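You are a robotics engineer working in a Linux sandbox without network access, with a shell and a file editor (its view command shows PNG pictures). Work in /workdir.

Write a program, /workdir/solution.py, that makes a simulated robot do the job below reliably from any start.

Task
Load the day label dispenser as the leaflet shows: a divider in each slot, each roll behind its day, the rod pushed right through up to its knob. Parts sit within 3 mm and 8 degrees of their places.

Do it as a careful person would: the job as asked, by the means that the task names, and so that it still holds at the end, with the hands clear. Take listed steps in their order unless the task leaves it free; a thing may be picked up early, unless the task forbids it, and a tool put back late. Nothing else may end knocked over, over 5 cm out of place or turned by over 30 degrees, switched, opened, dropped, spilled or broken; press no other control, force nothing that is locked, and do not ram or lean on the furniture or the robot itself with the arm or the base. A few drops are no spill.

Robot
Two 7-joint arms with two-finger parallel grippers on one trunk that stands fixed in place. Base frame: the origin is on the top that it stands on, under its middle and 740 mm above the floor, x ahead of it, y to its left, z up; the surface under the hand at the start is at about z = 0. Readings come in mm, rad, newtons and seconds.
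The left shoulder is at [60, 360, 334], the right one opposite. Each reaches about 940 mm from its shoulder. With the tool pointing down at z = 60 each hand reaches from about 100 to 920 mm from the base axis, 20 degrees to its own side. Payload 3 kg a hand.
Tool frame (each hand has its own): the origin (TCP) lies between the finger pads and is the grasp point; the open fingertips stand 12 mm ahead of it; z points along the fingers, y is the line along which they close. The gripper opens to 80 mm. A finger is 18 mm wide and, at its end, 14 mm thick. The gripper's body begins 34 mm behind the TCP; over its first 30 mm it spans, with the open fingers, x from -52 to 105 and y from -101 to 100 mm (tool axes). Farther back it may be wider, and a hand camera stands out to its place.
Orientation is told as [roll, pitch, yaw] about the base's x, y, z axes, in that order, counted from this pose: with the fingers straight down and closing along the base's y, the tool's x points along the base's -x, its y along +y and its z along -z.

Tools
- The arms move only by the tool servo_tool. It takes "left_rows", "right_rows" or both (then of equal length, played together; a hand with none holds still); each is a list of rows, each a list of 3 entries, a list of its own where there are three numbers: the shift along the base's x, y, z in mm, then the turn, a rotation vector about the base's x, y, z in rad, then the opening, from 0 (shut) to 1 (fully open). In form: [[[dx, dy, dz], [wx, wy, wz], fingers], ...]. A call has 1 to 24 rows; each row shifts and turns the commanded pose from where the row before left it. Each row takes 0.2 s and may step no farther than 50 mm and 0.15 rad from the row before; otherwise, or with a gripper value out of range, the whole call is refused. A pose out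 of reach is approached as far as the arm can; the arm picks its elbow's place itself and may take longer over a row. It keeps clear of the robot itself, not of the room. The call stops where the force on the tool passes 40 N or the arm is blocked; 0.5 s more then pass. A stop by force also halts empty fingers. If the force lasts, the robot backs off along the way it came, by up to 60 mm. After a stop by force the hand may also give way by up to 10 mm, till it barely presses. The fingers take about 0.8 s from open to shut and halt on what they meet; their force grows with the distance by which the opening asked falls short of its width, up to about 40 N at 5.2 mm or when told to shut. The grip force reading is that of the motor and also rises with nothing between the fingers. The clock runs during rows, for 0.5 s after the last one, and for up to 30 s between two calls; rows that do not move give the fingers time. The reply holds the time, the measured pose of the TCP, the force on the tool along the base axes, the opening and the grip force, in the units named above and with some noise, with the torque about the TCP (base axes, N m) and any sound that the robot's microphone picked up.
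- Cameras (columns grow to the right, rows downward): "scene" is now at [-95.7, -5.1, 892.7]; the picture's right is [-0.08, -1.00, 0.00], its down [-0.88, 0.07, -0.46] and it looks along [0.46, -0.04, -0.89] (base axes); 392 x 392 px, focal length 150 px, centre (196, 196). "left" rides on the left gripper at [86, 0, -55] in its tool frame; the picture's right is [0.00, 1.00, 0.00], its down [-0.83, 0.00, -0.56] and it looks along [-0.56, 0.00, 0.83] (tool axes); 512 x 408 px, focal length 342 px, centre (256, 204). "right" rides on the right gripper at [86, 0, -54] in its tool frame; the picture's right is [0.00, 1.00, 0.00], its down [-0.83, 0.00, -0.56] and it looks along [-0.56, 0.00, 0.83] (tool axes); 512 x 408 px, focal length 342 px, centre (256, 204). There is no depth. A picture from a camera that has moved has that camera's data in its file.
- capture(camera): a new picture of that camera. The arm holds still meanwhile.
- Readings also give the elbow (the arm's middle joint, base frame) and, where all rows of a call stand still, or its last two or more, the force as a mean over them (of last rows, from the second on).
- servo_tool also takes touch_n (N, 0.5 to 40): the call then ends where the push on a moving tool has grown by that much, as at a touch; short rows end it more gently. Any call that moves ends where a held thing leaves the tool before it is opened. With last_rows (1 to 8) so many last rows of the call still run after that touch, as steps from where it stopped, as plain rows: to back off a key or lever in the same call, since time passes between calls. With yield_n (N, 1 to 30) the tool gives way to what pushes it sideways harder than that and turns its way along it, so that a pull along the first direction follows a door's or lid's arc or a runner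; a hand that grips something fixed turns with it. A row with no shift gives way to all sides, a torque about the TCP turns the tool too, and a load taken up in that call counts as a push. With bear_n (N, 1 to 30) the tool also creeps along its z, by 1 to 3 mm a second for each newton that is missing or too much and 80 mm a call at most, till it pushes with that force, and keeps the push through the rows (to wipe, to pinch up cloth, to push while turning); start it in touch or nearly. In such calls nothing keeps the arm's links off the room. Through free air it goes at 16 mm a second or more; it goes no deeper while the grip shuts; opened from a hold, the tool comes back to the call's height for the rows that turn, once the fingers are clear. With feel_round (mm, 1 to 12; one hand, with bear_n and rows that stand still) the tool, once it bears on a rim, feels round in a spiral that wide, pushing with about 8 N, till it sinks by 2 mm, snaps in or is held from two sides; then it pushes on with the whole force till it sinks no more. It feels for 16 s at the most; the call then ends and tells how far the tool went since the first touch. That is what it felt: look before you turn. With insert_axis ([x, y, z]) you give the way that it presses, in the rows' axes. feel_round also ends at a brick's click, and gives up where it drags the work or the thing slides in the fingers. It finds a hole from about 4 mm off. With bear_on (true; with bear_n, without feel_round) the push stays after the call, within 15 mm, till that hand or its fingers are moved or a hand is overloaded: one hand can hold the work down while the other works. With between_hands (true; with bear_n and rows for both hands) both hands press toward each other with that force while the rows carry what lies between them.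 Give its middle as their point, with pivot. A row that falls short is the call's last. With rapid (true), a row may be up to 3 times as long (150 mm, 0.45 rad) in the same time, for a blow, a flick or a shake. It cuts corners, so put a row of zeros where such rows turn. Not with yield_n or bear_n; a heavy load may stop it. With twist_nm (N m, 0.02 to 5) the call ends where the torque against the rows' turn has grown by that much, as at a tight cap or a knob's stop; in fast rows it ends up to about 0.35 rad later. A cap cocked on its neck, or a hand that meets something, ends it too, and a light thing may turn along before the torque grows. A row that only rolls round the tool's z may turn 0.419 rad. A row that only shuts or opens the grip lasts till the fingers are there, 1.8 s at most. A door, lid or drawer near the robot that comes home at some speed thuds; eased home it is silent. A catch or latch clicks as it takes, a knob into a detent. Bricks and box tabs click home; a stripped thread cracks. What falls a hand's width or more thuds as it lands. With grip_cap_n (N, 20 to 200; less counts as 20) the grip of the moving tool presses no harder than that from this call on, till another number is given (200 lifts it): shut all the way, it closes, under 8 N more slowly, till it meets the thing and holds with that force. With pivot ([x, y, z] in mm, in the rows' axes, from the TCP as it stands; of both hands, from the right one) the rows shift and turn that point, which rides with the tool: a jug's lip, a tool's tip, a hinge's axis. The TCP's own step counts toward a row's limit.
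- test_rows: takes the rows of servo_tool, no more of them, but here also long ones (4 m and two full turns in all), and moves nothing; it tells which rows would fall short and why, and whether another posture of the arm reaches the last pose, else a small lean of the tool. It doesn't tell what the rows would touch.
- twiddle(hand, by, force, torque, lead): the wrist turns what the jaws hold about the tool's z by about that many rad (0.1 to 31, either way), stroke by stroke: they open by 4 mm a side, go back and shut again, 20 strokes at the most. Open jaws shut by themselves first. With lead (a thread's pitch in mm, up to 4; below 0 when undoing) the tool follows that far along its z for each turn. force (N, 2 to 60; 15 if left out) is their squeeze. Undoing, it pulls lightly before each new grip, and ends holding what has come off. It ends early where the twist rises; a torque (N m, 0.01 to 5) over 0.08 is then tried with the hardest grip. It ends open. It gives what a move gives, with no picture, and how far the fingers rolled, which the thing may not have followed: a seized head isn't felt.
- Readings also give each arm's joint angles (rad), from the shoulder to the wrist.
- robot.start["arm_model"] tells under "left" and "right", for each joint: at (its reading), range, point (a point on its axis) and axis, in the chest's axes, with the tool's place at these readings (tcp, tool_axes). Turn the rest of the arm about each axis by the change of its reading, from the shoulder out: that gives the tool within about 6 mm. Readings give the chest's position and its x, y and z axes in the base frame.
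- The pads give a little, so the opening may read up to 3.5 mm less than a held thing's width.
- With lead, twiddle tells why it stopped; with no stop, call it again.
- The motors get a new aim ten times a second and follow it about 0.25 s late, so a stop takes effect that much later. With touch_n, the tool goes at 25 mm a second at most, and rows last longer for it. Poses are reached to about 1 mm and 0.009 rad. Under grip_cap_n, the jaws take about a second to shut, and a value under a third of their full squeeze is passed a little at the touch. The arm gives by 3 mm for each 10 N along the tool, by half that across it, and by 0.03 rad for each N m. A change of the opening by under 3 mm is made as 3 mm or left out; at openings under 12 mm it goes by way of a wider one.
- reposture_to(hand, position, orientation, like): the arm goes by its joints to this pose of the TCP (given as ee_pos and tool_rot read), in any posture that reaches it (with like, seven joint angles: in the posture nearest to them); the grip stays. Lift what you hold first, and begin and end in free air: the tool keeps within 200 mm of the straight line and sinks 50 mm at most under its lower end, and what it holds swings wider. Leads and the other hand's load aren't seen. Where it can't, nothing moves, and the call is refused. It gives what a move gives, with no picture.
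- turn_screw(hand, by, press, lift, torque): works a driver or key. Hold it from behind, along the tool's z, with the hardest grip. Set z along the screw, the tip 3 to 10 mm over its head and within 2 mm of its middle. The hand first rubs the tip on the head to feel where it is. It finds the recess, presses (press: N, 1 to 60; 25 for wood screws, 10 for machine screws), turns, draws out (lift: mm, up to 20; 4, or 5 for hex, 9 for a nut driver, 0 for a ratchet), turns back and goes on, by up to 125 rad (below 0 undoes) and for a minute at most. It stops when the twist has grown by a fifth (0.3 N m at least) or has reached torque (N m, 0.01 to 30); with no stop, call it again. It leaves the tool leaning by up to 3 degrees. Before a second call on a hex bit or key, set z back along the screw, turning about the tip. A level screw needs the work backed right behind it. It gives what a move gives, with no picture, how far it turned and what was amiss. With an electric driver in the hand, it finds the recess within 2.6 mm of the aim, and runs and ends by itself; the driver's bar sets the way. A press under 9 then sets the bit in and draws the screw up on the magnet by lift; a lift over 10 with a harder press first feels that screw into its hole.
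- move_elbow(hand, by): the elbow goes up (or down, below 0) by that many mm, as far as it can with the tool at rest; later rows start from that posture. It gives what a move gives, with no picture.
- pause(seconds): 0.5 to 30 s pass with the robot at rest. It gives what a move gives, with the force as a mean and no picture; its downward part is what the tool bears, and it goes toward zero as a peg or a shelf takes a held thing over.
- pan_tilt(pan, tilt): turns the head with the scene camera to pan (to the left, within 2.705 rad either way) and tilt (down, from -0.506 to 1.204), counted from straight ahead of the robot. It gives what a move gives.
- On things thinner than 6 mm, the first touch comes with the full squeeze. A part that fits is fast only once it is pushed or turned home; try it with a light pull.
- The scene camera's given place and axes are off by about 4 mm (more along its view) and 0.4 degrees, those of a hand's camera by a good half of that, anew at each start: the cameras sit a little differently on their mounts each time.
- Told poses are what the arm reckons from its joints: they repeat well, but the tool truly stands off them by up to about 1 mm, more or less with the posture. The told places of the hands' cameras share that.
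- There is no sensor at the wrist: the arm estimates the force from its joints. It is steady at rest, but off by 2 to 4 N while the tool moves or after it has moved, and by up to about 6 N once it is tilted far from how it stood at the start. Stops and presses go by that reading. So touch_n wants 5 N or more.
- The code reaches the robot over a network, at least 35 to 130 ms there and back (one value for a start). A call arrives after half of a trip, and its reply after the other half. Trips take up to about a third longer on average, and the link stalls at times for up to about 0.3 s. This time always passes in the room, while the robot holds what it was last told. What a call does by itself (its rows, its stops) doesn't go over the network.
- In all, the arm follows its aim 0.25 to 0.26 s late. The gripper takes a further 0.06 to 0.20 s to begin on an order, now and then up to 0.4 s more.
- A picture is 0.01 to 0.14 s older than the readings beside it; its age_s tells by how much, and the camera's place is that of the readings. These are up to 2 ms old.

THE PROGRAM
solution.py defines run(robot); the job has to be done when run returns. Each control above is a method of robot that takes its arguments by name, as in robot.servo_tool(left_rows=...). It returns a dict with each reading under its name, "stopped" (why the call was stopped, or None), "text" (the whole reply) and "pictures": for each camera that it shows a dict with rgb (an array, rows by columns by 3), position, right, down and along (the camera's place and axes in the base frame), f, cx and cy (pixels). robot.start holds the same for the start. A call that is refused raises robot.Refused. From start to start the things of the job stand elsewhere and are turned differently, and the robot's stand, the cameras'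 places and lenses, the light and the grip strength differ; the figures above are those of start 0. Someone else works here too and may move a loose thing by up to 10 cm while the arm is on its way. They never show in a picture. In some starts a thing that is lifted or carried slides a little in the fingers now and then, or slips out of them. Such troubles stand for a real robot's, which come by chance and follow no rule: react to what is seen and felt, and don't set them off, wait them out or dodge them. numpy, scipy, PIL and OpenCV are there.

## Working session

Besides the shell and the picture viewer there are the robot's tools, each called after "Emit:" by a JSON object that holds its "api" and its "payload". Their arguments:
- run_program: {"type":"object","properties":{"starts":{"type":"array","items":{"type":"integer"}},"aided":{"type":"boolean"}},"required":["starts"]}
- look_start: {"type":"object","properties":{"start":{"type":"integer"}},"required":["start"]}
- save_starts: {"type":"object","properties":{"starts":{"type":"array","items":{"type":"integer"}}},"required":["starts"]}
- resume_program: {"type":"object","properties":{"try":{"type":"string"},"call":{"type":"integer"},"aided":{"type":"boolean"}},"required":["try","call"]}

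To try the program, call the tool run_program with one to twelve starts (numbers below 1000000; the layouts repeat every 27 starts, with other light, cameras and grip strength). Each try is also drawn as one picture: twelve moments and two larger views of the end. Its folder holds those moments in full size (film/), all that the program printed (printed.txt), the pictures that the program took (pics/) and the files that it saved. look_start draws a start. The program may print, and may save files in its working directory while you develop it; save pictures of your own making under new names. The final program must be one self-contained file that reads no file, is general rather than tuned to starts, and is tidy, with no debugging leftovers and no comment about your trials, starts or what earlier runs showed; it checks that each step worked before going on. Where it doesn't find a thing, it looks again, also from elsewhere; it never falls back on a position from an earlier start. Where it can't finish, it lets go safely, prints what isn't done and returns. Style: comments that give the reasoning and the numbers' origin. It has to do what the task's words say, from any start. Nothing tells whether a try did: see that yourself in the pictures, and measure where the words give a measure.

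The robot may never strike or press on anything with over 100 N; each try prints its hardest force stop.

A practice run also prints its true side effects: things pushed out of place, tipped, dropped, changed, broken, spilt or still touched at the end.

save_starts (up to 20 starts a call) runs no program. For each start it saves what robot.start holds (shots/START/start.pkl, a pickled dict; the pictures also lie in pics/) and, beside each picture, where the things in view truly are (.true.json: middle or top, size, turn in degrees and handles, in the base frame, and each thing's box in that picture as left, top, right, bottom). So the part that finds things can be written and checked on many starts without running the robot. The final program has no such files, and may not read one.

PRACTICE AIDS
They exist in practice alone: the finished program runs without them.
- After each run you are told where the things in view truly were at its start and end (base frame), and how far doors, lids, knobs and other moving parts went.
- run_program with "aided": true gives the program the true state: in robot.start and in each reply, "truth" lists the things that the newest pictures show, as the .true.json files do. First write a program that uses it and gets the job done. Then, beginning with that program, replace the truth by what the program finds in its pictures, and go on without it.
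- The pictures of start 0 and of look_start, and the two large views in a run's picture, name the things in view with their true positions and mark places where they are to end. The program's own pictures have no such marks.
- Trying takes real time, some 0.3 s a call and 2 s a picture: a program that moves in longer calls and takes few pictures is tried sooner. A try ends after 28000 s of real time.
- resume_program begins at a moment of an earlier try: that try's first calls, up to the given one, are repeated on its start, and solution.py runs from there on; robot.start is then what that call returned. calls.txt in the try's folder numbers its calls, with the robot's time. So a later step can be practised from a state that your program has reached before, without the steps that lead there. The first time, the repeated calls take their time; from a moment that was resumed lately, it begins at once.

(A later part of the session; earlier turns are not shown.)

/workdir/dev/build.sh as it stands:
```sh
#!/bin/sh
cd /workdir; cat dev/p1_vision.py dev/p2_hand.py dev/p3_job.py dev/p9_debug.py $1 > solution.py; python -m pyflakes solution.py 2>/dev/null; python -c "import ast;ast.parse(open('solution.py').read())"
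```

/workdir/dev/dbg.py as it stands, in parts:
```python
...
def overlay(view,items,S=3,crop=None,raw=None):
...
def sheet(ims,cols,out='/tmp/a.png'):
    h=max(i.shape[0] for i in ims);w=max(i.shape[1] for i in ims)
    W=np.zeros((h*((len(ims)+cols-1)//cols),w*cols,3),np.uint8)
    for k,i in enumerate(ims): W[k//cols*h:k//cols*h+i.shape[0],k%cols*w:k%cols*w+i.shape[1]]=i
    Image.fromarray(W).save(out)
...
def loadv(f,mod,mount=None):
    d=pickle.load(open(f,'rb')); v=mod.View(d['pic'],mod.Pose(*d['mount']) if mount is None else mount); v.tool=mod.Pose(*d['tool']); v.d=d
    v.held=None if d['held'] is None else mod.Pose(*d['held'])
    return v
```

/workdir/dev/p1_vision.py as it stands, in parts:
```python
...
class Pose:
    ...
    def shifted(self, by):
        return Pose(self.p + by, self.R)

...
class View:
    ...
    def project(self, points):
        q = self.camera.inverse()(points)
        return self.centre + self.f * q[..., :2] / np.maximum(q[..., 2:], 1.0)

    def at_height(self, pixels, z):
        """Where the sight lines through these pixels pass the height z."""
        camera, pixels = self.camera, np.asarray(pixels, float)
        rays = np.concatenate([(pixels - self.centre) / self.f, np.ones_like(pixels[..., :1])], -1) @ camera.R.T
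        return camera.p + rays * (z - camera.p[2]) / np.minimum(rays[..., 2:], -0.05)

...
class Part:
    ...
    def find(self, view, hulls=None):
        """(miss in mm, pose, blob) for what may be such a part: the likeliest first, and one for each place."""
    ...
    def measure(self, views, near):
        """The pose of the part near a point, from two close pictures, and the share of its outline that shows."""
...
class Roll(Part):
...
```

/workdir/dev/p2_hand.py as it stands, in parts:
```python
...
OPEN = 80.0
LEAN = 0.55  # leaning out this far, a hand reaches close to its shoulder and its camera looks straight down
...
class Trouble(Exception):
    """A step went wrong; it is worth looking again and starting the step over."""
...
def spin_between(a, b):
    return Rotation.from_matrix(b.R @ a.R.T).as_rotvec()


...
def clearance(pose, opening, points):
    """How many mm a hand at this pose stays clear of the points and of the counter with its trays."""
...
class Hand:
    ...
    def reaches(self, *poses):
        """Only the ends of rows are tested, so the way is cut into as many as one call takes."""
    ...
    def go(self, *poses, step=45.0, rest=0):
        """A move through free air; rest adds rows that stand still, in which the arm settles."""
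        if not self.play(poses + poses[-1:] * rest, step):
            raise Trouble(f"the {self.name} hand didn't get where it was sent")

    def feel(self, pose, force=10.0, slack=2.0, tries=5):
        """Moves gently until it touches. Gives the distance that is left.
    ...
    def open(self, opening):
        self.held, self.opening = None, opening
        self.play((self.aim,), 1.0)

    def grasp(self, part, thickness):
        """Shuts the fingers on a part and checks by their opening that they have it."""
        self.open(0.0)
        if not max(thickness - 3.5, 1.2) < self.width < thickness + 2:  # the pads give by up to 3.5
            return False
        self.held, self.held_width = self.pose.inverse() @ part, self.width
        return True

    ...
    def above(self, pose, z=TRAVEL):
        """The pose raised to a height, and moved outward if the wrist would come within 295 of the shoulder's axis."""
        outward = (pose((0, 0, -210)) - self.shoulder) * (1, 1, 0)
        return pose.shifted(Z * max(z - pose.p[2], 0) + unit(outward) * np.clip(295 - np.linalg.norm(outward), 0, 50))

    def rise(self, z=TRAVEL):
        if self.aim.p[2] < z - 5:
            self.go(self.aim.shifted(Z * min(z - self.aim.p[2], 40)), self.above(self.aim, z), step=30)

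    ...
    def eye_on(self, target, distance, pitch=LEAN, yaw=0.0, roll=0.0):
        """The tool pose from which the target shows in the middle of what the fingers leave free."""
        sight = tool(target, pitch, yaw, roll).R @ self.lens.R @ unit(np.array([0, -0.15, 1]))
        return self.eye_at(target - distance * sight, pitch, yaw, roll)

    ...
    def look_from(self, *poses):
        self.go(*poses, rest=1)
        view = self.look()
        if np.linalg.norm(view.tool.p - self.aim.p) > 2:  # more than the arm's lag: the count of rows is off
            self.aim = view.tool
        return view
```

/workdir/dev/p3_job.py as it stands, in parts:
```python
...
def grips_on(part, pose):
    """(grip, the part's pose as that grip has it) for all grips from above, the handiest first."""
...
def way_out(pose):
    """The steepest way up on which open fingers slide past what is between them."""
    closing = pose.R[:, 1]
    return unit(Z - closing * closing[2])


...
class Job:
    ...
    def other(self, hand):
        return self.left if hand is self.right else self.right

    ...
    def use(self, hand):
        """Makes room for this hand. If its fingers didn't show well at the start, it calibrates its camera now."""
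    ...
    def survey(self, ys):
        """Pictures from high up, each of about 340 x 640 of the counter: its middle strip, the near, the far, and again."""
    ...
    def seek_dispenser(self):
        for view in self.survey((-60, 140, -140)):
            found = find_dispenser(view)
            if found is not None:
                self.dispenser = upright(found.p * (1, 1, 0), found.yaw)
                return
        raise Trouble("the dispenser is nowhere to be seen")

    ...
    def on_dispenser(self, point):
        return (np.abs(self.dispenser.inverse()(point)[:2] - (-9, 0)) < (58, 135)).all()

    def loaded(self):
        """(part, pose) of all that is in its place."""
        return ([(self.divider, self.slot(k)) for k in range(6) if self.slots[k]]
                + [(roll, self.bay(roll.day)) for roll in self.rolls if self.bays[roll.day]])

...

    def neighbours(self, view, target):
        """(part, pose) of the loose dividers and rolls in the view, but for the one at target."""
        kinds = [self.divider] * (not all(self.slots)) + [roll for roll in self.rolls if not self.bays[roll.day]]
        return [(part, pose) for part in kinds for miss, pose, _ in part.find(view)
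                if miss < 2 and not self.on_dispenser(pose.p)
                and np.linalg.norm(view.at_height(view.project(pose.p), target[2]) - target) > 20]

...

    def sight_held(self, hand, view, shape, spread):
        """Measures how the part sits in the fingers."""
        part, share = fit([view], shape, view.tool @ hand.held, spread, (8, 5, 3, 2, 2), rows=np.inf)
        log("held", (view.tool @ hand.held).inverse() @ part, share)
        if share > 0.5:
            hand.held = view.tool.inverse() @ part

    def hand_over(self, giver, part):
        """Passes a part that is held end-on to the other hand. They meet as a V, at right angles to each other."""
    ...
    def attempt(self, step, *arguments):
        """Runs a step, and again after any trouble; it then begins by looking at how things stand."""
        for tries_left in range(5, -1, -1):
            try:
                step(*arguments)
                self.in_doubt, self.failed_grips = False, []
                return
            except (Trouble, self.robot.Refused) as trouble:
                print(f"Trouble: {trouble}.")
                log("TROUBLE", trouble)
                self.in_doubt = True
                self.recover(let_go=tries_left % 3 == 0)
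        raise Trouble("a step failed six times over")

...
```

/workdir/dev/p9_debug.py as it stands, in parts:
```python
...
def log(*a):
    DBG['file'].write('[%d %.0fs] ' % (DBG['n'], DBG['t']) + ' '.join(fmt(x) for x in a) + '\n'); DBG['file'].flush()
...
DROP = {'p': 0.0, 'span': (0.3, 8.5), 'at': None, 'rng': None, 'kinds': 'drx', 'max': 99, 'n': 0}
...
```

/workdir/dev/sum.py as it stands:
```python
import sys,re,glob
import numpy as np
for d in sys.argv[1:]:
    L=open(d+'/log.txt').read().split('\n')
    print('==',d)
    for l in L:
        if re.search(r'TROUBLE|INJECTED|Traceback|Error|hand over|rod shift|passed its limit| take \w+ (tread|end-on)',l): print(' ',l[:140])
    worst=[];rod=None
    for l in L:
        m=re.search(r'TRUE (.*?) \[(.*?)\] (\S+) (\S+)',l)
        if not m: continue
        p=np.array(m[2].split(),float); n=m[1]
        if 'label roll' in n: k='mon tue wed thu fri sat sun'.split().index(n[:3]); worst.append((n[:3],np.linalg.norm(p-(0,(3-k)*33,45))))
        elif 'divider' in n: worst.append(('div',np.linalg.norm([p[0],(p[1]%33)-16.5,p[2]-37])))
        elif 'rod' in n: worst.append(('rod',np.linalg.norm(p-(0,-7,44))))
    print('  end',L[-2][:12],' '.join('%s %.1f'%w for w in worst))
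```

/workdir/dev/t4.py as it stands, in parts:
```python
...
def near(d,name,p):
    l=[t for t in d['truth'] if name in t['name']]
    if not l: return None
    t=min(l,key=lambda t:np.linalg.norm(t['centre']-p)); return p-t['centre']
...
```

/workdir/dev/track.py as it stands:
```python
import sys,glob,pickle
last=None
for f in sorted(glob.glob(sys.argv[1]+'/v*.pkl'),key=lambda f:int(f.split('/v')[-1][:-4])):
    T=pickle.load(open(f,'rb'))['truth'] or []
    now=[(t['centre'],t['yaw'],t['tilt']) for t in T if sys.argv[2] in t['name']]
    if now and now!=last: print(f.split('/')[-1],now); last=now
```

```bash
cd /workdir; for s in 15 21; do sed -n '/knob/,$p' runs/024_start$s/log.txt | grep "bay\|TRUE" | cut -c1-110; done
```

```text
[387 422s] bay 0 <[ 1.44 -0.39  0.  ] [ 0.    0.   -0.13]> 0.89 2.88 True
[397 439s] bay 0 <[1.34 0.19 0.  ] [ 0.    0.   -0.03]> 0.90 2.62 True
[407 455s] bay 0 <[0.79 0.15 0.  ] [0.   0.   0.48]> 0.91 1.88 True
[409 456s] bay 1 <[ 1.34 -0.39  0.  ] [ 0.    0.   -0.06]> 0.90 2.62 True
[419 473s] bay 1 <[-2.14 -0.48  0.  ] [ 0.    0.   -0.11]> 0.65 -2.25 True
[429 489s] bay 1 <[-1.08 -0.49  0.  ] [0.   0.   0.53]> 0.76 -1.88 True
[431 490s] bay 2 <[ 1.38 -1.57  0.  ] [ 0.    0.   -0.46]> 0.91 2.75 True
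[441 507s] bay 2 <[-0.9  -0.25  0.  ] [0.   0.   0.07]> 0.91 0.38 True
[443 508s] bay 3 <[1.28 0.63 0.  ] [0.   0.   0.03]> 0.89 2.38 True
[453 524s] bay 3 <[ 1.06 -0.4   0.  ] [ 0.    0.   -0.08]> 0.74 -0.38 True
[455 525s] bay 4 <[1.14 1.39 0.  ] [0.   0.   0.07]> 0.83 2.50 True
[465 542s] bay 4 <[1.41 0.47 0.  ] [ 0.    0.   -0.03]> 0.91 2.38 True
[475 557s] bay 4 <[-1.79  0.5   0.  ] [ 0.   0.  -0.1]> 0.83 -0.50 True
[477 558s] bay 5 <[ 1.23 -0.9   0.  ] [ 0.    0.   -0.09]> 0.90 2.62 True
[487 574s] bay 5 <[-1.3   0.19  0.  ] [ 0.    0.   -0.05]> 0.83 -2.00 True
[489 576s] bay 6 <[ 1.24 -0.64  0.  ] [ 0.    0.   -0.06]> 0.75 2.75 True
[499 592s] bay 6 <[1.38 0.37 0.  ] [0.   0.   0.12]> 0.79 2.75 True
[509 608s] bay 6 <[0.52 0.12 0.  ] [ 0.  0. -0.]> 0.84 1.62 True
[511 613s]   TRUE day label dispenser [-8.9  0.  33. ] 0.00 0
[511 613s]   TRUE monday label roll [ 1.7 98.4 45. ] 0.00 18
[511 613s]   TRUE tuesday label roll [-2.2 65.3 45. ] 0.00 31
[511 613s]   TRUE wednesday label roll [-0.  32.3 45. ] 0.00 20
[511 613s]   TRUE thursday label roll [-0.9 -0.7 45. ] 0.00 20
[511 613s]   TRUE friday label roll [ -1.8 -32.8  45. ] 0.00 20
[511 613s]   TRUE saturday label roll [ -3.6 -65.9  45. ] 0.00 27
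[511 613s]   TRUE sunday label roll [  0.6 -98.7  45. ] 0.00 18
[511 613s]   TRUE roll divider [ -1.2 -49.8  37. ] 0.00 0
[511 613s]   TRUE roll divider [-0.5 16.3 37. ] 0.00 0
[511 613s]   TRUE roll divider [-0.6 48.3 37. ] 0.00 0
[511 613s]   TRUE roll divider [ -1.  -82.8  37. ] 0.00 0
[511 613s]   TRUE roll divider [ -1.3 -16.7  37. ] 0.00 0
[511 613s]   TRUE roll divider [ 0.2 82.4 37. ] 0.00 0
[511 613s]   TRUE dispenser rod [-0.6 -7.7 44. ] -1.00 0
[426 453s] bay 0 <[ 1.16 -0.37  0.  ] [ 0.    0.   -0.17]> 0.86 2.50 True
[436 469s] bay 0 <[-0.43 -0.48  0.  ] [0.   0.   0.21]> 0.89 -2.00 True
[438 470s] bay 1 <[1.37 0.18 0.  ] [ 0.   0.  -0.1]> 0.89 2.38 True
[448 486s] bay 1 <[0.44 0.12 0.  ] [0. 0. 0.]> 0.89 1.38 True
[450 487s] bay 2 <[-1.83  0.14  0.  ] [0.   0.   0.03]> 0.81 -2.38 True
[460 503s] bay 2 <[-2.03  0.34  0.  ] [ 0.    0.   -0.06]> 0.70 -2.25 True
[470 519s] bay 2 <[-2.42  0.1   0.  ] [0.   0.   0.02]> 0.82 -2.12 True
[472 520s] bay 3 <[ 0.84 -1.68  0.  ] [0.   0.   0.64]> 0.84 1.88 True
[482 536s] bay 3 <[0.53 0.4  0.  ] [ 0.    0.   -0.12]> 0.72 -0.88 True
[484 538s] bay 4 <[ 1.16 -0.37  0.  ] [ 0.    0.   -0.05]> 0.86 2.38 True
[494 553s] bay 4 <[-1.2   0.63  0.  ] [ 0.    0.   -0.12]> 0.80 0.00 True
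[496 554s] bay 5 <[0.66 0.08 0.  ] [0.   0.   0.22]> 0.73 -2.25 True
[506 570s] bay 5 <[ 0.63 -0.52  0.  ] [ 0.    0.   -0.26]> 0.74 -2.00 True
[508 571s] bay 6 <[1.24 0.86 0.  ] [0.   0.   0.07]> 0.76 2.88 True
[518 587s] bay 6 <[-1.28 -0.58  0.  ] [0.   0.   0.56]> 0.74 0.38 True
[520 592s]   TRUE day label dispenser [-8.9  0.  33. ] 0.00 0
[520 592s]   TRUE monday label roll [-1.5 98.8 45. ] 0.00 20
[520 592s]   TRUE tuesday label roll [ 1.1 66.3 45. ] 0.00 18
[520 592s]   TRUE wednesday label roll [-2.5 32.5 45. ] 0.00 35
[520 592s]   TRUE thursday label roll [-0.8  0.2 45. ] 0.00 20
[520 592s]   TRUE friday label roll [ -0.3 -33.1  45. ] 0.00 18
[520 592s]   TRUE saturday label roll [ -2.9 -67.   45. ] -1.00 88
[520 592s]   TRUE sunday label roll [ -0.2 -99.4  45. ] 0.00 23
[520 592s]   TRUE roll divider [-0.2 16.2 37. ] 0.00 0
[520 592s]   TRUE roll divider [ -0.6 -17.   37. ] 0.00 0
[520 592s]   TRUE roll divider [ -1.5 -82.2  37. ] 0.00 0
[520 592s]   TRUE roll divider [-0.7 49.4 37. ] 0.00 0
[520 592s]   TRUE roll divider [ -1.  -49.1  37. ] 0.00 0
[520 592s]   TRUE dispenser rod [-0.6 -6.9 44. ] -1.00 0
```

```bash
cd /workdir; cat > dev/e_roll.py <<'E'
OFF = 3.0
DROP.update(p=0.75, span=(1.5, 5.5), kinds='ro', max=7, seed=1)
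def do(self):
    self.slots = [True] * 6
    for hand in self.hands:
        if hand.width < 79: hand.open(OPEN)
    self.use(self.left); self.use(self.right); self.seek_dispenser()
    for roll in self.rolls:
        self.attempt(self.load_roll, roll)
Job.do = do
E
sh dev/build.sh dev/e_roll.py
```

```text
(no output)
```

Emit:
{"api": "resume_program", "payload": {"try": "023_start13", "call": 162, "aided": true}}

```text
start 13: the program ran to its end; ended at 601 s after 389 calls; force stops 0; side effects: none; picture: runs/025_start13/film.png
truly, at the start (base frame, mm): day label dispenser middle [330.0, -93.0, 33.0], turned -109.0 degrees; monday label roll middle [336.0, 202.0, 31.0], turned -91.0 degrees; tuesday label roll middle [211.0, 193.0, 31.0], turned -91.0 degrees; wednesday label roll middle [213.0, 309.0, 31.0], turned -91.0 degrees; thursday label roll middle [335.0, 140.0, 31.0], turned -91.0 degrees; friday label roll middle [212.0, 251.0, 31.0], turned -91.0 degrees; saturday label roll middle [338.0, 264.0, 31.0], turned -91.0 degrees; sunday label roll middle [210.0, 135.0, 31.0], turned -91.0 degrees; roll divider middle [232.0, -295.0, 36.0], turned -90.0 degrees; roll divider middle [232.0, -345.0, 36.0], turned -90.0 degrees; roll divider middle [347.0, -395.0, 36.0], turned -90.0 degrees; dispenser rod middle [327.0, -470.0, 18.0], turned 180.0 degrees; day label leaflet middle [597.0, -90.0, 133.0], turned -90.0 degrees; black divider tray middle [327.0, -395.0, 10.0], turned -90.0 degrees
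truly, at the end (base frame, mm): day label dispenser middle [330.0, -93.0, 33.0], turned -109.0 degrees; monday label roll middle [371.0, -2.0, 45.0], turned -108.0 degrees; tuesday label roll middle [358.0, -33.0, 45.0], turned 71.0 degrees; wednesday label roll middle [352.0, -65.0, 45.0], turned -109.0 degrees; thursday label roll middle [341.0, -96.0, 45.0], turned -109.0 degrees; friday label roll middle [327.0, -125.0, 45.0], turned 71.0 degrees; saturday label roll middle [319.0, -159.0, 45.0], turned -109.0 degrees; sunday label roll middle [306.0, -190.0, 45.0], turned -110.0 degrees; roll divider middle [333.0, -111.0, 37.0], turned -109.0 degrees; roll divider middle [344.0, -80.0, 37.0], turned -109.0 degrees; roll divider middle [311.0, -174.0, 37.0], turned -109.0 degrees; roll divider middle [323.0, -143.0, 37.0], turned -109.0 degrees; dispenser rod middle [327.0, -470.0, 18.0], turned -180.0 degrees; black divider tray middle [327.0, -395.0, 10.0], turned -90.0 degrees; white roll tray middle [307.0, 220.0, 6.0], turned -91.0 degrees
Trouble: the part slipped out of the fingers.
Trouble: the part slipped out of the fingers.
Trouble: the part slipped out of the fingers.
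Trouble: the part slipped out of the fingers.
Trouble: the part slipped out of the fingers.
Trouble: the part slipped out of the fingers.
Trouble: the part slipped out of the fingers.
The dispenser is loaded.
```

Emit:
{"api": "resume_program", "payload": {"try": "023_start11", "call": 171, "aided": true}}

```text
start 11: the program ran to its end; ended at 388 s after 235 calls; force stops 0; side effects: none; picture: runs/026_start11/film.png
truly, at the start (base frame, mm): day label dispenser middle [369.0, 18.0, 33.0], turned -97.0 degrees; monday label roll middle [357.0, 298.0, 31.0], turned -90.0 degrees; tuesday label roll middle [232.0, 286.0, 31.0], turned -90.0 degrees; wednesday label roll middle [232.0, 402.0, 31.0], turned -90.0 degrees; thursday label roll middle [357.0, 236.0, 31.0], turned -90.0 degrees; friday label roll middle [232.0, 344.0, 31.0], turned -90.0 degrees; saturday label roll middle [357.0, 360.0, 31.0], turned -90.0 degrees; sunday label roll middle [232.0, 228.0, 31.0], turned -90.0 degrees; roll divider middle [232.0, -295.0, 36.0], turned -90.0 degrees; roll divider middle [347.0, -295.0, 36.0], turned -90.0 degrees; dispenser rod middle [327.0, -370.0, 18.0], turned 180.0 degrees; day label leaflet middle [597.0, 10.0, 133.0], turned -90.0 degrees; white roll tray middle [327.0, 315.0, 6.0], turned -90.0 degrees; black divider tray middle [327.0, -295.0, 10.0], turned -90.0 degrees
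truly, at the end (base frame, mm): day label dispenser middle [369.0, 18.0, 33.0], turned -97.0 degrees; monday label roll middle [389.0, 115.0, 45.0], turned -97.0 degrees; tuesday label roll middle [230.0, 257.0, 31.0], turned -91.0 degrees; wednesday label roll middle [232.0, 402.0, 31.0], turned -90.0 degrees; thursday label roll middle [357.0, 236.0, 31.0], turned -90.0 degrees; friday label roll middle [232.0, 344.0, 31.0], turned -90.0 degrees; saturday label roll middle [357.0, 360.0, 31.0], turned -90.0 degrees; sunday label roll middle [232.0, 229.0, 31.0], turned -90.0 degrees; roll divider middle [384.0, 66.0, 37.0], turned -97.0 degrees; dispenser rod middle [327.0, -371.0, 18.0], turned 180.0 degrees; white roll tray middle [327.0, 315.0, 6.0], turned -90.0 degrees; black divider tray middle [327.0, -297.0, 10.0], turned -90.0 degrees
Trouble: the part slipped out of the fingers.
Trouble: the part slipped out of the fingers.
Trouble: the part slipped out of the fingers.
Trouble: the left hand didn't get where it was sent.
Trouble: the left hand didn't get where it was sent.
Trouble: the part slipped out of the fingers.
Trouble: the fingers missed the part.
Trouble: the part slipped out of the fingers.
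Giving up: a step failed six times over. Not in place: Tuesday roll, Wednesday roll, Thursday roll, Friday roll, Saturday roll, Sunday roll, rod.
```

```bash
cd /workdir; python dev/sum.py runs/025_* runs/026_*
```

```text
== runs/025_start13
  [25 204s] INJECTED DROP at [348.4 202.  134.8]
  [26 205s] TROUBLE the part slipped out of the fingers
  [48 226s] INJECTED DROP at [356.  137.1 133.4]
  [49 227s] TROUBLE the part slipped out of the fingers
  [93 270s] INJECTED DROP at [222.8 192.4 134.5]
  [94 271s] TROUBLE the part slipped out of the fingers
  [116 292s] INJECTED DROP at [339.2   1.9 133.1]
  [117 293s] TROUBLE the part slipped out of the fingers
  [156 327s] take right end-on <[274.98   5.33  23.17] [   4.8  -173.05   -9.42]> 3.77
  [167 347s] hand over <[-0.37  2.    0.  ] [ 0.86 -0.    0.32]> 0.78
  [175 360s] INJECTED DROP at [362.5   5.3 170.8]
  [176 361s] TROUBLE the part slipped out of the fingers
  [278 471s] INJECTED DROP at [ 331.2 -128.9  132.7]
  [279 472s] TROUBLE the part slipped out of the fingers
  [291 480s] take left end-on <[200.9  -57.19  24.3 ] [   5.01 -178.32   -7.33]> 16.16
  [298 492s] INJECTED DROP at [264.3 -37.7 173. ]
  [299 494s] TROUBLE the part slipped out of the fingers
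  [311 503s] take left end-on <[255.28 -43.88  24.43] [   5.16 -179.92   -0.  ]> 5.16
  [322 521s] hand over <[ 4.86 -1.78  0.  ] [-0.49  0.    1.02]> 0.39
  end [389 600s]   mon 0.4 tue 2.0 wed 2.9 thu 2.6 fri 2.2 sat 2.2 sun 0.5 div 0.4 div 0.5 div 0.3 div 0.6 div 0.8 div 1.3 rod 368.5
== runs/026_start11
  [27 213s] INJECTED DROP at [378.8 224.8 134.1]
  [28 215s] TROUBLE the part slipped out of the fingers
  [40 223s] take left tread <[355.28 282.34  36.92] [-118.95 -119.56   15.8 ]> 13.52
  [50 238s] INJECTED DROP at [390.4 114.   94.4]
  [51 239s] TROUBLE the part slipped out of the fingers
  [71 261s] INJECTED DROP at [291.8 218.6 132.6]
  [72 262s] TROUBLE the part slipped out of the fingers
  [101 282s] TROUBLE the left hand didn't get where it was sent
  [131 306s] TROUBLE the left hand didn't get where it was sent
  [177 334s] INJECTED DROP at [254.2 225.4 135.2]
  [178 335s] TROUBLE the part slipped out of the fingers
  [195 351s] TROUBLE the fingers missed the part
  [227 371s] take right tread <[213.45 255.87  36.72] [ 118.51 -120.05  -15.87]> 4.07
  [232 382s] INJECTED DROP at [227.6 256.1 135.4]
  [233 383s] TROUBLE the part slipped out of the fingers
  end [235 388s]   mon 0.9 tue 234.5 wed 383.1 thu 220.5 fri 387.0 sat 409.0 sun 338.2 div 0.2 div 0.1 div 0.8 rod 385.1
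```

```bash
cd /workdir; sed -n '/^\[72 /,$p' runs/026_start11/log.txt | grep -v "\] dispenser\|TRUE" | awk '/test /{n++; if(n>2) next} !/test /{if(n>2) print "    (" n " tests)"; n=0} {print}' | cut -c1-210
```

```text
[72 262s] TROUBLE the part slipped out of the fingers
[74 264s] bay 1 <[0. 0. 0.] [0. 0. 0.]> 0.00 None False
[86 273s] inspect Tuesday roll <[184.88 282.08  32.69] [  -0.     -0.   -179.96]> 0.88
[87 273s]    test left hand would fall short: row 4 (row 4: the arm would meet the robot's body; short by 8.0 mm and 0.0 rad; no clear posture reaches the last pose fro
[88 273s]    test left hand would fall short: row 2, 3, 4 (row 2: joint 2, 4 at its end (1 is at the shoulder); short by 53.0 mm and 0.017 rad; no clear posture reaches
    (12 tests)
[99 273s] take left faces <[196.9  282.09  53.46] [173.83   0.06 -46.67]> 5.74
[101 282s] TROUBLE the left hand didn't get where it was sent
[104 288s] bay 1 <[0. 0. 0.] [0. 0. 0.]> 0.00 None False
[116 297s] inspect Tuesday roll <[184.5  281.79  31.42] [  0.     0.   179.94]> 0.65
[117 297s]    test left hand would fall short: row 4 (row 4: the arm would meet the robot's body; short by 9.0 mm and 0.0 rad; no clear posture reaches the last pose fro
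[118 297s]    test left hand would fall short: row 1, 2, 3, 4 (row 1: the arm would meet the robot's body; short by 10.0 mm and 0.087 rad; no clear posture reaches the l
    (12 tests)
[129 297s] take left faces <[196.52 281.78  52.19] [-173.83    0.09   46.67]> 5.60
[131 306s] TROUBLE the left hand didn't get where it was sent
[134 313s] bay 1 <[0. 0. 0.] [0. 0. 0.]> 0.00 None False
[146 322s] inspect Tuesday roll <[184.62 282.25  31.92] [  -0.     -0.   -179.91]> 0.76
[147 322s]    test left hand would fall short: row 4 (row 4: the arm would meet the robot's body; short by 9.0 mm and 0.0 rad; no clear posture reaches the last pose fro
[148 322s]    test left hand would fall short: row 1, 2, 3, 4 (row 1: the arm would meet the robot's body; short by 10.0 mm and 0.087 rad; no clear posture reaches the l
    (23 tests)
[170 322s] take left faces <[201.6  282.27  48.87] [   0.11 -134.94    0.05]> -0.80
[172 328s] felt 1.31
[177 334s] INJECTED DROP at [254.2 225.4 135.2]
[178 335s] TROUBLE the part slipped out of the fingers
[180 337s] bay 1 <[0. 0. 0.] [0. 0. 0.]> 0.00 None False
[189 344s] inspect Tuesday roll <[212.17 256.74  31.11] [ 0.    0.   -0.61]> 0.79
[190 344s] take left faces <[224.19 256.62  51.88] [  -0.8  -149.94   -0.21]> 44.99
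[192 348s]    ! ['stopped in row 5 (left hand): the force on the tool changed by as much as was asked; the c'] [-1.5, -1.9, 0.5] [223.5, 256.2, 71.5]
[193 349s]    ! ['stopped in row 2 (left hand): the force on the tool changed by as much as was asked; the c'] [-1.4, -0.6, 1.2] [223.9, 255.9, 71.6]
[193 349s] felt 19.73
[195 351s] TROUBLE the fingers missed the part
[197 353s] bay 1 <[0. 0. 0.] [0. 0. 0.]> 0.00 None False
[206 360s] inspect Tuesday roll <[212.13 256.68  31.69] [ 0.    0.   -0.62]> 0.79
[207 360s]    test left hand would fall short: row 9, 10, 11 (row 9: joint 2, 4 at its end (1 is at the shoulder); short by 13.0 mm and 0.0 rad; another posture of the a
[208 360s]    test left hand would fall short: row 9, 10, 11 (row 9: joint 4 at its end (1 is at the shoulder); short by 17.0 mm and 0.0 rad; another posture of the arm 
    (13 tests)
[226 371s] inspect Tuesday roll <[212.15 255.88  31.89] [  0.     0.   179.26]> 0.78
[227 371s] take right tread <[213.45 255.87  36.72] [ 118.51 -120.05  -15.87]> 4.07
[229 377s] felt 0.40
[232 382s] INJECTED DROP at [227.6 256.1 135.4]
[233 383s] TROUBLE the part slipped out of the fingers
```

```bash
cd /workdir/dev; ls ../runs/026_start11/v18*.pkl; cat > t19.py <<'E'
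import sys,numpy as np
import p1_vision as V
from p1_vision import *
from dbg import *
np.set_printoptions(suppress=True,precision=1,linewidth=200)
ims=[]
for f in sys.argv[1:]:
    v=loadv(f,V); items=[]
    for day in range(7):
        r=Roll(day)
        for miss,pose,hull in r.find(v):
            if miss<6: print(f[-8:],day,'%.1f'%miss,pose.p); items.append((r.shape,pose,280))
    ims.append(overlay(v,items,1))
sheet(ims,3)
E
python t19.py ../runs/026_start11/v18{3,7,9}.pkl
```

```text
../runs/026_start11/v180.pkl
../runs/026_start11/v184.pkl
../runs/026_start11/v187.pkl
../runs/026_start11/v189.pklTraceback (most recent call last):
  File "/workdir/dev/t19.py", line 8, in <module>
    v=loadv(f,V); items=[]
  File "/workdir/dev/dbg.py", line 24, in loadv
    d=pickle.load(open(f,'rb')); v=mod.View(d['pic'],mod.Pose(*d['mount']) if mount is None else mount); v.tool=mod.Pose(*d['tool']); v.d=d
                  ~~~~^^^^^^^^
FileNotFoundError: [Errno 2] No such file or directory: '../runs/026_start11/v183.pkl'
```

View /tmp/a.png

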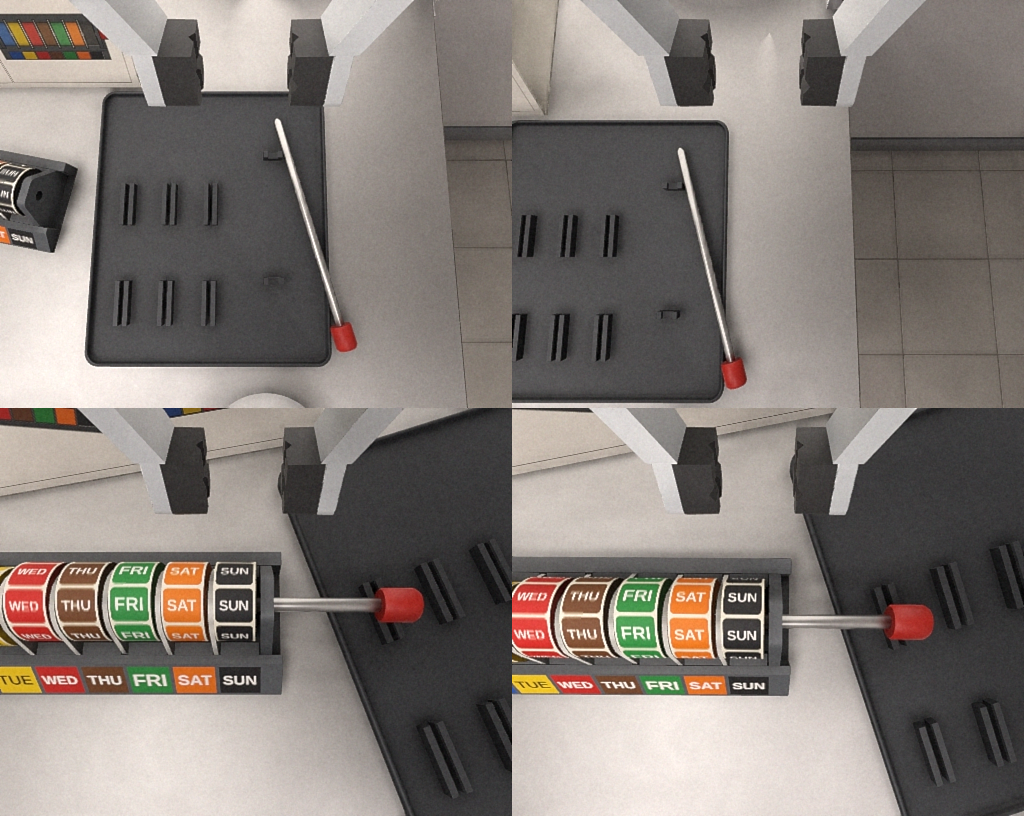

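```bash
cd /workdir/dev; python t19.py ../runs/026_start11/v18{4,7,9}.pkl
```

```text
v184.pkl 0 1.4 [392.  122.1  30.5]
v184.pkl 1 2.8 [207.8 261.4  30.5]
v184.pkl 3 0.4 [356.4 238.4  30.5]
v184.pkl 6 2.0 [229.6 228.9  30.5]
v187.pkl 1 0.3 [211.4 256.2  30.5]
v187.pkl 2 0.5 [231.9 403.5  30.5]
v187.pkl 2 3.1 [232.1 404.7  30.5]
v187.pkl 4 0.4 [232.1 345.3  30.5]
v187.pkl 6 1.3 [233.5 228.5  30.5]
v187.pkl 6 5.9 [242.  233.7  30.5]
v189.pkl 1 0.5 [211.6 257.8  30.5]
v189.pkl 4 1.6 [232.2 343.8  30.5]
v189.pkl 6 1.5 [231.2 230.7  30.5]
```

View /tmp/a.png

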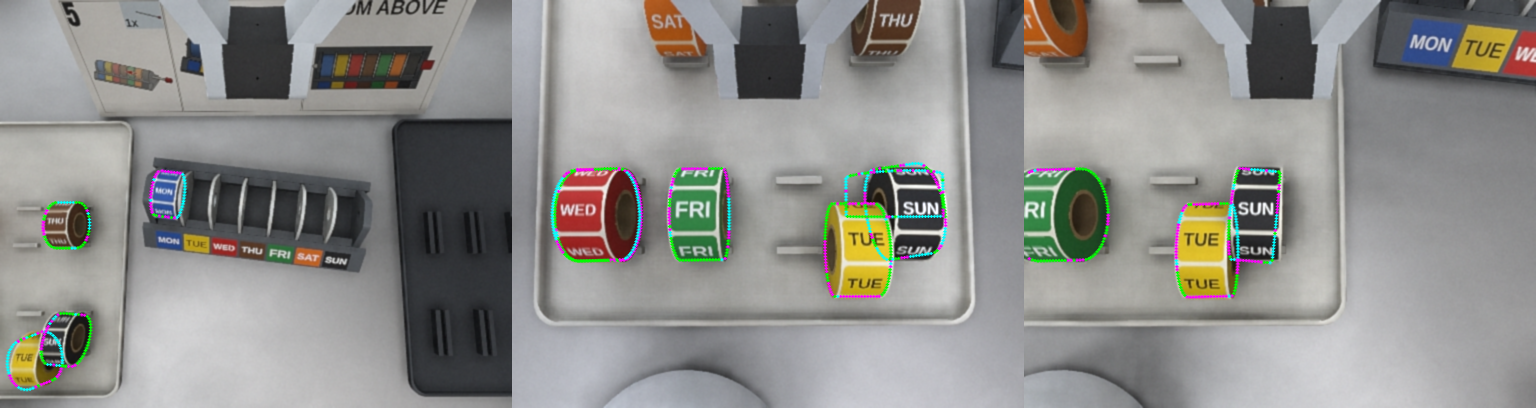

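```bash
cd /workdir; python - <<'E'
p='dev/p3_job.py'; s=open(p).read()
old=s[s.index("    def neighbours("):s.index("    def sight_held(")]
new='''    def neighbours(self, views, target):
        """(part, pose) of the loose dividers and rolls in the views, but for the one at target."""
        kinds = [self.divider] * (not all(self.slots)) + [roll for roll in self.rolls if not self.bays[roll.day]]
        return [(part, pose) for view in views for part in kinds for miss, pose, _ in part.find(view)
                if miss < 2.5 and not self.on_dispenser(pose.p)
                and np.linalg.norm(view.at_height(view.project(pose.p), target[2]) - target) > 20]

    def has_failed(self, at, turned=0.22):
        return any(np.linalg.norm(at.p - failed.p) < 15 and np.linalg.norm(spin_between(at, failed)) < turned
                   for _, failed in self.failed_grips)

    def inspect(self, hand, part, near):
        """The pose of the part near a point (None if there is none), and the two close pictures that tell it."""
        hand.rise()
        for pitch in (LEAN, 0.9, 0.25):
            eye = hand.eye_on(np.r_[near[:2], 30], 205, pitch)
            if hand.reaches(eye.shifted(Y * 45), eye.shifted(Y * -45)):
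                views = [hand.look_from(eye.shifted(Y * side)) for side in (45, -45)]
                pose, share = part.measure(views, near)
                log("inspect", part.name, pose, share)
                # The dispenser hides up to a third of a part that is in it.
                found = pose and -5 < pose.p[2] < 110 and share > (0.45 if self.on_dispenser(pose.p) else 0.6)
                return pose if found else None, views
        return None, []

    def fetch(self, part, home):
        """Finds a part that isn't in its place yet and takes it. home is how far left of the dispenser its tray is."""
        def is_loaded(point):
            return any(other is part and np.linalg.norm((pose.p - point)[:2]) < 12 for other, pose in self.loaded())

        dismissed = []
        zones = (0, home, -home) if self.in_doubt else (home, 0, -home)
        for count, view in enumerate(self.survey([self.dispenser.p[1] + zone for zone in zones])):
            seen = [(miss, pose) for miss, pose, _ in part.find(view) if miss < (3.0 if count < 3 else 4.5)]
            # What has fallen on the dispenser is in the way, and what stands is in the way of what lies.
            seen.sort(key=lambda match: match[0] - 3 * (self.in_doubt and self.on_dispenser(match[1].p))
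                      + 1.5 * (part is self.divider and match[1].R[2, 2] < 0.5))
            for _, guess in seen:
                if is_loaded(guess.p) or any(np.linalg.norm(guess.p - place) < 15 for place in dismissed):
                    continue
                first = self.left if guess.p[1] > self.dispenser.p[1] + 130 else self.right
                first = self.hand if abs(guess.p[1] - self.dispenser.p[1]) < 130 else first
                for hand in (first, self.other(first)):
                    pose, close = self.inspect(self.use(hand), part, guess.p)
                    if pose is None or is_loaded(pose.p):
                        dismissed.append(guess.p)
                        break
                    if self.take(hand, part, pose, self.obstacles(self.neighbours([view] + close, pose.p))):
                        return
                else:
                    raise Trouble(f"no hand can get at the {part.name}")
        raise Trouble(f"the {part.name} is nowhere to be seen")

    def take(self, hand, part, pose, obstacles):
        """Grips the part in the handiest way that is clear and in reach, and lifts it. False if there is no such way."""
        obstacles = obstacles[np.linalg.norm(obstacles - pose.p, axis=1) < 200]
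        failures = [kind for kind, at in self.failed_grips if np.linalg.norm(at.p - pose.p) < 40]
        for low, high in ((3, np.inf), (-1, 3)):  # a tight way is still worth a try, as the hand goes by feel
            for grip, alike in sorted(grips_on(part, pose), key=lambda option: failures.count(option[0].kind)):
                at = alike @ grip.pose
                out = way_out(at)
                gap = min(clearance(at.shifted(out * back), grip.opening, obstacles) for back in (0, 15, 35))
                approach = [hand.above(at.shifted(out * 55)), at.shifted(out * 55), at.shifted(out * 32)]
                if low < gap <= high and not self.has_failed(at) and hand.reaches(*approach, at):
                    log("take", hand.name, grip.kind, at, gap)
                    self.pick_up(hand, grip, alike, approach)
                    hand.go(at.shifted(out * 20), step=8)  # slowly out of its holder
                    hand.go(*approach[1::-1], step=30)
                    if grip.kind == "end-on":
                        self.hand_over(hand, part)
                    return True
        return False

    def pick_up(self, hand, grip, pose, approach):
        at = pose @ grip.pose
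        self.failed_grips.append((grip.kind, at))  # until it has worked
        hand.grip, hand.opening = grip, grip.opening
        hand.go(*approach, step=30)
        left = hand.feel(at)
        log("felt", left)
        # At what lies low, the fingertips may come down on the counter or a tray's rim and still be deep enough.
        if left > (7.5 if grip.kind in ("end-on", "shaft") else 3) or not hand.grasp(pose, grip.width):
            hand.open(grip.opening)
            hand.go(*approach[::-1], step=30)
            raise Trouble("the fingers missed the part")
        self.failed_grips.pop()

'''
s=s.replace(old,new)
s=s.replace("for tries_left in range(5, -1, -1):","for tries_left in range(8, -1, -1):").replace("a step failed six times over","a step failed nine times over")
open(p,'w').write(s)
E
cat > dev/e_rod.py <<'E'
OFF = 3.0
DROP.update(p=0.85, span=(0.8, 9), kinds='x', max=5, seed=2)
def do(self):
    self.slots = [True] * 6; self.bays = [True] * 7
    for hand in self.hands:
        if hand.width < 79: hand.open(OPEN)
    self.use(self.left); self.use(self.right); self.seek_dispenser()
    self.attempt(self.load_rod)
Job.do = do
E
sh dev/build.sh dev/e_rod.py; for s in 13 19 8 11; do grep "bay 6" runs/023_start$s/log.txt | head -1 | cut -c1-20; done
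```

```text
[331 349s] bay 6 <[-
[339 373s] bay 6 <[1
[339 354s] bay 6 <[ 
[340 357s] bay 6 <[1
```

Emit:
{"api": "resume_program", "payload": {"try": "023_start13", "call": 331, "aided": true}}

```text
start 13: the program ran to its end; ended at 586 s after 324 calls; force stops 0; side effects: none; picture: runs/027_start13/film.png
truly, at the start (base frame, mm): day label dispenser middle [330.0, -93.0, 33.0], turned -109.0 degrees; monday label roll middle [336.0, 202.0, 31.0], turned -91.0 degrees; tuesday label roll middle [211.0, 193.0, 31.0], turned -91.0 degrees; wednesday label roll middle [213.0, 309.0, 31.0], turned -91.0 degrees; thursday label roll middle [335.0, 140.0, 31.0], turned -91.0 degrees; friday label roll middle [212.0, 251.0, 31.0], turned -91.0 degrees; saturday label roll middle [338.0, 264.0, 31.0], turned -91.0 degrees; sunday label roll middle [210.0, 135.0, 31.0], turned -91.0 degrees; roll divider middle [232.0, -295.0, 36.0], turned -90.0 degrees; roll divider middle [232.0, -345.0, 36.0], turned -90.0 degrees; roll divider middle [347.0, -395.0, 36.0], turned -90.0 degrees; dispenser rod middle [327.0, -470.0, 18.0], turned 180.0 degrees; day label leaflet middle [597.0, -90.0, 133.0], turned -90.0 degrees; black divider tray middle [327.0, -395.0, 10.0], turned -90.0 degrees
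truly, at the end (base frame, mm): day label dispenser middle [330.0, -93.0, 33.0], turned -109.0 degrees; monday label roll middle [374.0, -2.0, 45.0], turned -110.0 degrees; tuesday label roll middle [362.0, -35.0, 45.0], turned -109.0 degrees; wednesday label roll middle [352.0, -63.0, 45.0], turned -109.0 degrees; thursday label roll middle [340.0, -94.0, 45.0], turned -109.0 degrees; friday label roll middle [330.0, -126.0, 45.0], turned -109.0 degrees; saturday label roll middle [319.0, -158.0, 45.0], turned -109.0 degrees; sunday label roll middle [306.0, -189.0, 45.0], turned -109.0 degrees; roll divider middle [355.0, -49.0, 37.0], turned -109.0 degrees; roll divider middle [332.0, -111.0, 37.0], turned -109.0 degrees; roll divider middle [344.0, -80.0, 37.0], turned -109.0 degrees; roll divider middle [311.0, -174.0, 37.0], turned -109.0 degrees; roll divider middle [322.0, -143.0, 37.0], turned -109.0 degrees; roll divider middle [366.0, -19.0, 37.0], turned -109.0 degrees; dispenser rod middle [265.0, -352.0, 21.0], turned -112.0 degrees; black divider tray middle [328.0, -394.0, 10.0], turned -90.0 degrees
Trouble: the part slipped out of the fingers.
Trouble: the fingers missed the part.
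Trouble: the fingers missed the part.
Trouble: the part slipped out of the fingers.
Trouble: the fingers missed the part.
Trouble: the fingers missed the part.
Trouble: the part slipped out of the fingers.
Trouble: the fingers missed the part.
Trouble: the fingers missed the part.
Giving up: a step failed nine times over. Not in place: rod.
```

Emit:
{"api": "resume_program", "payload": {"try": "023_start11", "call": 340, "aided": true}}

```text
start 11: the program ran to its end; ended at 671 s after 261 calls; force stops 2, the hardest at 40 N; side effects: none; picture: runs/028_start11/film.png
truly, at the start (base frame, mm): day label dispenser middle [369.0, 18.0, 33.0], turned -97.0 degrees; monday label roll middle [357.0, 298.0, 31.0], turned -90.0 degrees; tuesday label roll middle [232.0, 286.0, 31.0], turned -90.0 degrees; wednesday label roll middle [232.0, 402.0, 31.0], turned -90.0 degrees; thursday label roll middle [357.0, 236.0, 31.0], turned -90.0 degrees; friday label roll middle [232.0, 344.0, 31.0], turned -90.0 degrees; saturday label roll middle [357.0, 360.0, 31.0], turned -90.0 degrees; sunday label roll middle [232.0, 228.0, 31.0], turned -90.0 degrees; roll divider middle [232.0, -295.0, 36.0], turned -90.0 degrees; roll divider middle [347.0, -295.0, 36.0], turned -90.0 degrees; dispenser rod middle [327.0, -370.0, 18.0], turned 180.0 degrees; day label leaflet middle [597.0, 10.0, 133.0], turned -90.0 degrees; white roll tray middle [327.0, 315.0, 6.0], turned -90.0 degrees; black divider tray middle [327.0, -295.0, 10.0], turned -90.0 degrees
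truly, at the end (base frame, mm): day label dispenser middle [369.0, 18.0, 33.0], turned -97.0 degrees; monday label roll middle [392.0, 115.0, 45.0], turned -97.0 degrees; tuesday label roll middle [388.0, 82.0, 45.0], turned -97.0 degrees; wednesday label roll middle [384.0, 49.0, 45.0], turned -97.0 degrees; thursday label roll middle [376.0, 18.0, 45.0], turned -97.0 degrees; friday label roll middle [376.0, -15.0, 45.0], turned -97.0 degrees; saturday label roll middle [371.0, -47.0, 45.0], turned -97.0 degrees; sunday label roll middle [367.0, -81.0, 45.0], turned -97.0 degrees; roll divider middle [388.0, 99.0, 37.0], turned -97.0 degrees; roll divider middle [367.0, -65.0, 37.0], turned -97.0 degrees; roll divider middle [384.0, 66.0, 37.0], turned -97.0 degrees; roll divider middle [379.0, 33.0, 37.0], turned -97.0 degrees; roll divider middle [375.0, 0.0, 37.0], turned -97.0 degrees; roll divider middle [371.0, -32.0, 37.0], turned -97.0 degrees; dispenser rod middle [377.0, 10.0, 44.0], turned -97.0 degrees; white roll tray middle [327.0, 315.0, 6.0], turned -90.0 degrees
Trouble: the part slipped out of the fingers.
Trouble: the fingers missed the part.
Trouble: the fingers missed the part.
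Trouble: the part slipped out of the fingers.
Trouble: the part slipped out of the fingers.
Trouble: the fingers missed the part.
Trouble: the part slipped out of the fingers.
Trouble: the part slipped out of the fingers.
The dispenser is loaded.
```

```bash
cd /workdir; for d in runs/027_* runs/028_*; do echo == $d; grep "TROUBLE\|INJ\|\] rod \|felt\|knob\|passed its\|Error" $d/log.txt | grep -v "rod guess" | cut -c1-130; python dev/track.py $d black | cut -c1-80; done
```

```text
== runs/027_start13
[21 369s] rod <[ 468.71 -469.25   18.34] [  0.05  -0.05 -89.99]> 8.01 0.71
[26 369s] rod plan <[   0. -172.    0.] [-127.28  127.28   -0.  ]> 0.45
[28 377s] felt 1.52
[31 384s] INJECTED DROP at [ 365.8 -409.2  125.4]
[32 385s] TROUBLE the part slipped out of the fingers
[46 396s] rod <[ 531.71 -364.44   18.15] [  0.62  -0.48 -74.85]> 7.57 0.68
[51 396s] rod plan <[   0. -172.   -0.] [ 127.28 -127.28    0.  ]> 0.45
[54 403s] felt 12.65
[56 405s] TROUBLE the fingers missed the part
[69 415s] rod <[ 531.99 -364.39   17.88] [  0.46  -0.35 -74.83]> 7.58 0.70
[75 415s] rod plan <[   0. -200.    0.] [ 127.28 -127.28   -0.  ]> 0.55
[78 422s] felt 12.53
[80 424s] TROUBLE the fingers missed the part
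[93 434s] rod <[ 532.21 -364.3    18.44] [  0.46  -0.35 -74.84]> 7.49 0.69
[99 434s] rod plan <[   0. -228.   -0.] [-127.28  127.28   -0.  ]> 0.55
[101 440s] felt 0.56
[111 456s] INJECTED DROP at [ 218.3 -440.1   45.3]
[112 457s] TROUBLE the part slipped out of the fingers
[127 474s] rod <[ 287.74 -223.6    24.12] [  0.32  -0.06 -21.37]> 8.50 0.75
[150 474s] rod shift <[   0. -141.   -0.] [ 100.29 -100.29   42.4 ]>
[153 483s] felt 7.82
[155 485s] TROUBLE the fingers missed the part
[168 498s] rod <[ 287.58 -223.93   22.51] [  0.38  -0.08 -21.42]> 8.59 0.74
[199 498s] rod shift <[  0. -60.   0.] [ 111.23 -111.23   28.4 ]>
[202 508s] felt 9.48
[204 511s] TROUBLE the fingers missed the part
[217 522s] rod <[ 287.86 -223.48   22.61] [  0.4   -0.08 -21.42]> 8.65 0.75
[238 522s] rod shift <[  -0. -100.    0.] [ 111.23 -111.23   28.4 ]>
[240 531s] felt 1.85
[243 535s] INJECTED DROP at [ 276.9 -300.1  135.9]
[244 536s] TROUBLE the part slipped out of the fingers
[257 548s] rod <[ 317.7  -220.1    22.24] [  0.45  -0.09 -21.47]> 8.74 0.73
[278 548s] rod shift <[   0. -141.    0.] [ 111.23 -111.23   28.4 ]>
[281 557s] felt 9.62
[283 559s] TROUBLE the fingers missed the part
[296 571s] rod <[ 317.64 -219.73   22.87] [  0.31  -0.06 -21.51]> 8.70 0.71
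[317 571s] rod shift <[  -0. -100.    0.] [ 111.23 -111.23   28.4 ]>
[320 580s] felt 8.74
[322 582s] TROUBLE the fingers missed the part
v006.pkl [([327.0, -395.0, 10.0], -90.0, 0)]
v247.pkl [([328.0, -394.0, 10.0], -90.0, 0)]
== runs/028_start11
[21 376s] rod <[ 468.78 -372.14   19.63] [  0.12  -0.12 -90.01]> 8.01 0.64
[23 376s] rod plan <[   0. -172.   -0.] [ 127.28 -127.28   -0.  ]> 0.00
[25 382s] felt 1.04
[28 387s] INJECTED DROP at [ 353.2 -354.6  132.7]
[29 388s] TROUBLE the part slipped out of the fingers
[42 398s] rod <[ 527.99 -315.8    18.42] [  0.68  -0.68 -89.71]> 7.54 0.62
[44 398s] rod plan <[   0. -172.    0.] [ 127.28 -127.28   -0.  ]> 0.00
[47 404s] felt 12.47
[49 406s] TROUBLE the fingers missed the part
[62 416s] rod <[ 529.03 -315.47   18.05] [  0.36  -0.36 -89.68]> 7.61 0.62
[64 416s] rod plan <[   0. -200.    0.] [ 127.28 -127.28   -0.  ]> 0.00
[66 421s]    ! ['stopped in row 6 (right hand): the force on the tool passed its limit at 40 N (the reading'] [1.6, 1.3, 0.4] [328
[67 422s] felt 11.65
[69 425s] TROUBLE the fingers missed the part
[82 436s] rod <[ 528.46 -315.44   18.25] [  0.42  -0.41 -89.73]> 7.75 0.62
[84 436s] rod plan <[   0. -228.    0.] [-127.28  127.28   -0.  ]> 0.00
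[86 442s] felt 1.16
[89 451s] INJECTED DROP at [ 329.9 -347.5   43.4]
[90 452s] TROUBLE the part slipped out of the fingers
[104 466s] rod <[ 368.78 -132.77   29.68] [ 2.71 -0.17 -6.8 ]> 9.03 0.78
[106 466s] rod plan <[   0. -172.    0.] [ 127.28 -127.28   -0.  ]> 0.00
[109 474s] felt 6.83
[119 486s] INJECTED DROP at [ 339.2 -289.6   50.5]
[120 487s] TROUBLE the part slipped out of the fingers
[135 503s] rod <[ 360.98 -123.02   21.2 ] [-0.18  0.01 -7.27]> 8.83 0.79
[137 503s] rod plan <[   0. -172.   -0.] [ 127.28 -127.28   -0.  ]> 0.00
[140 511s] felt 6.55
[141 512s]    ! ['stopped in row 1 (right hand): the force on the tool passed its limit at 40 N (the reading'] [1.2, 1.6, 0.5] [33
[143 514s] TROUBLE the fingers missed the part
[156 526s] rod <[ 362.29 -122.9    22.1 ] [ 0.04 -0.   -7.3 ]> 8.74 0.78
[158 526s] rod plan <[   0. -228.    0.] [-127.28  127.28   -0.  ]> 0.00
[160 533s] felt 1.57
[170 546s] INJECTED DROP at [ 330.7 -343.6   45.7]
[171 547s] TROUBLE the part slipped out of the fingers
[186 564s] rod <[ 361.05 -122.36   20.59] [-0.07  0.   -7.33]> 8.76 0.79
[188 564s] rod plan <[   0. -228.    0.] [-127.28  127.28   -0.  ]> 0.00
[190 571s] felt 1.26
[200 584s] INJECTED DROP at [ 331.2 -346.1   45. ]
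[201 585s] TROUBLE the part slipped out of the fingers
[216 602s] rod <[ 360.8  -121.39   21.43] [-0.08  0.   -7.2 ]> 8.71 0.78
[218 602s] rod plan <[   0. -228.    0.] [-127.28  127.28    0.  ]> 0.00
[220 609s] felt 0.90
[239 629s] rod in 1.28 0.22
[242 641s] rod fed 1.54
[249 649s] knob [47.0457 47.2732] -0.09 -182.00 45.22
[254 660s] rod pushed 0.00 2.30
[260 668s] knob [0.2785 0.5391] 0.44 -137.20 45.84
v006.pkl [([327.0, -297.0, 10.0], -90.0, 0)]
v102.pkl [([327.0, -296.0, 10.0], -90.0, 0)]
v115.pkl [([333.0, -296.0, 10.0], -90.0, 0)]
v151.pkl [([334.0, -296.0, 10.0], -90.0, 0)]
```

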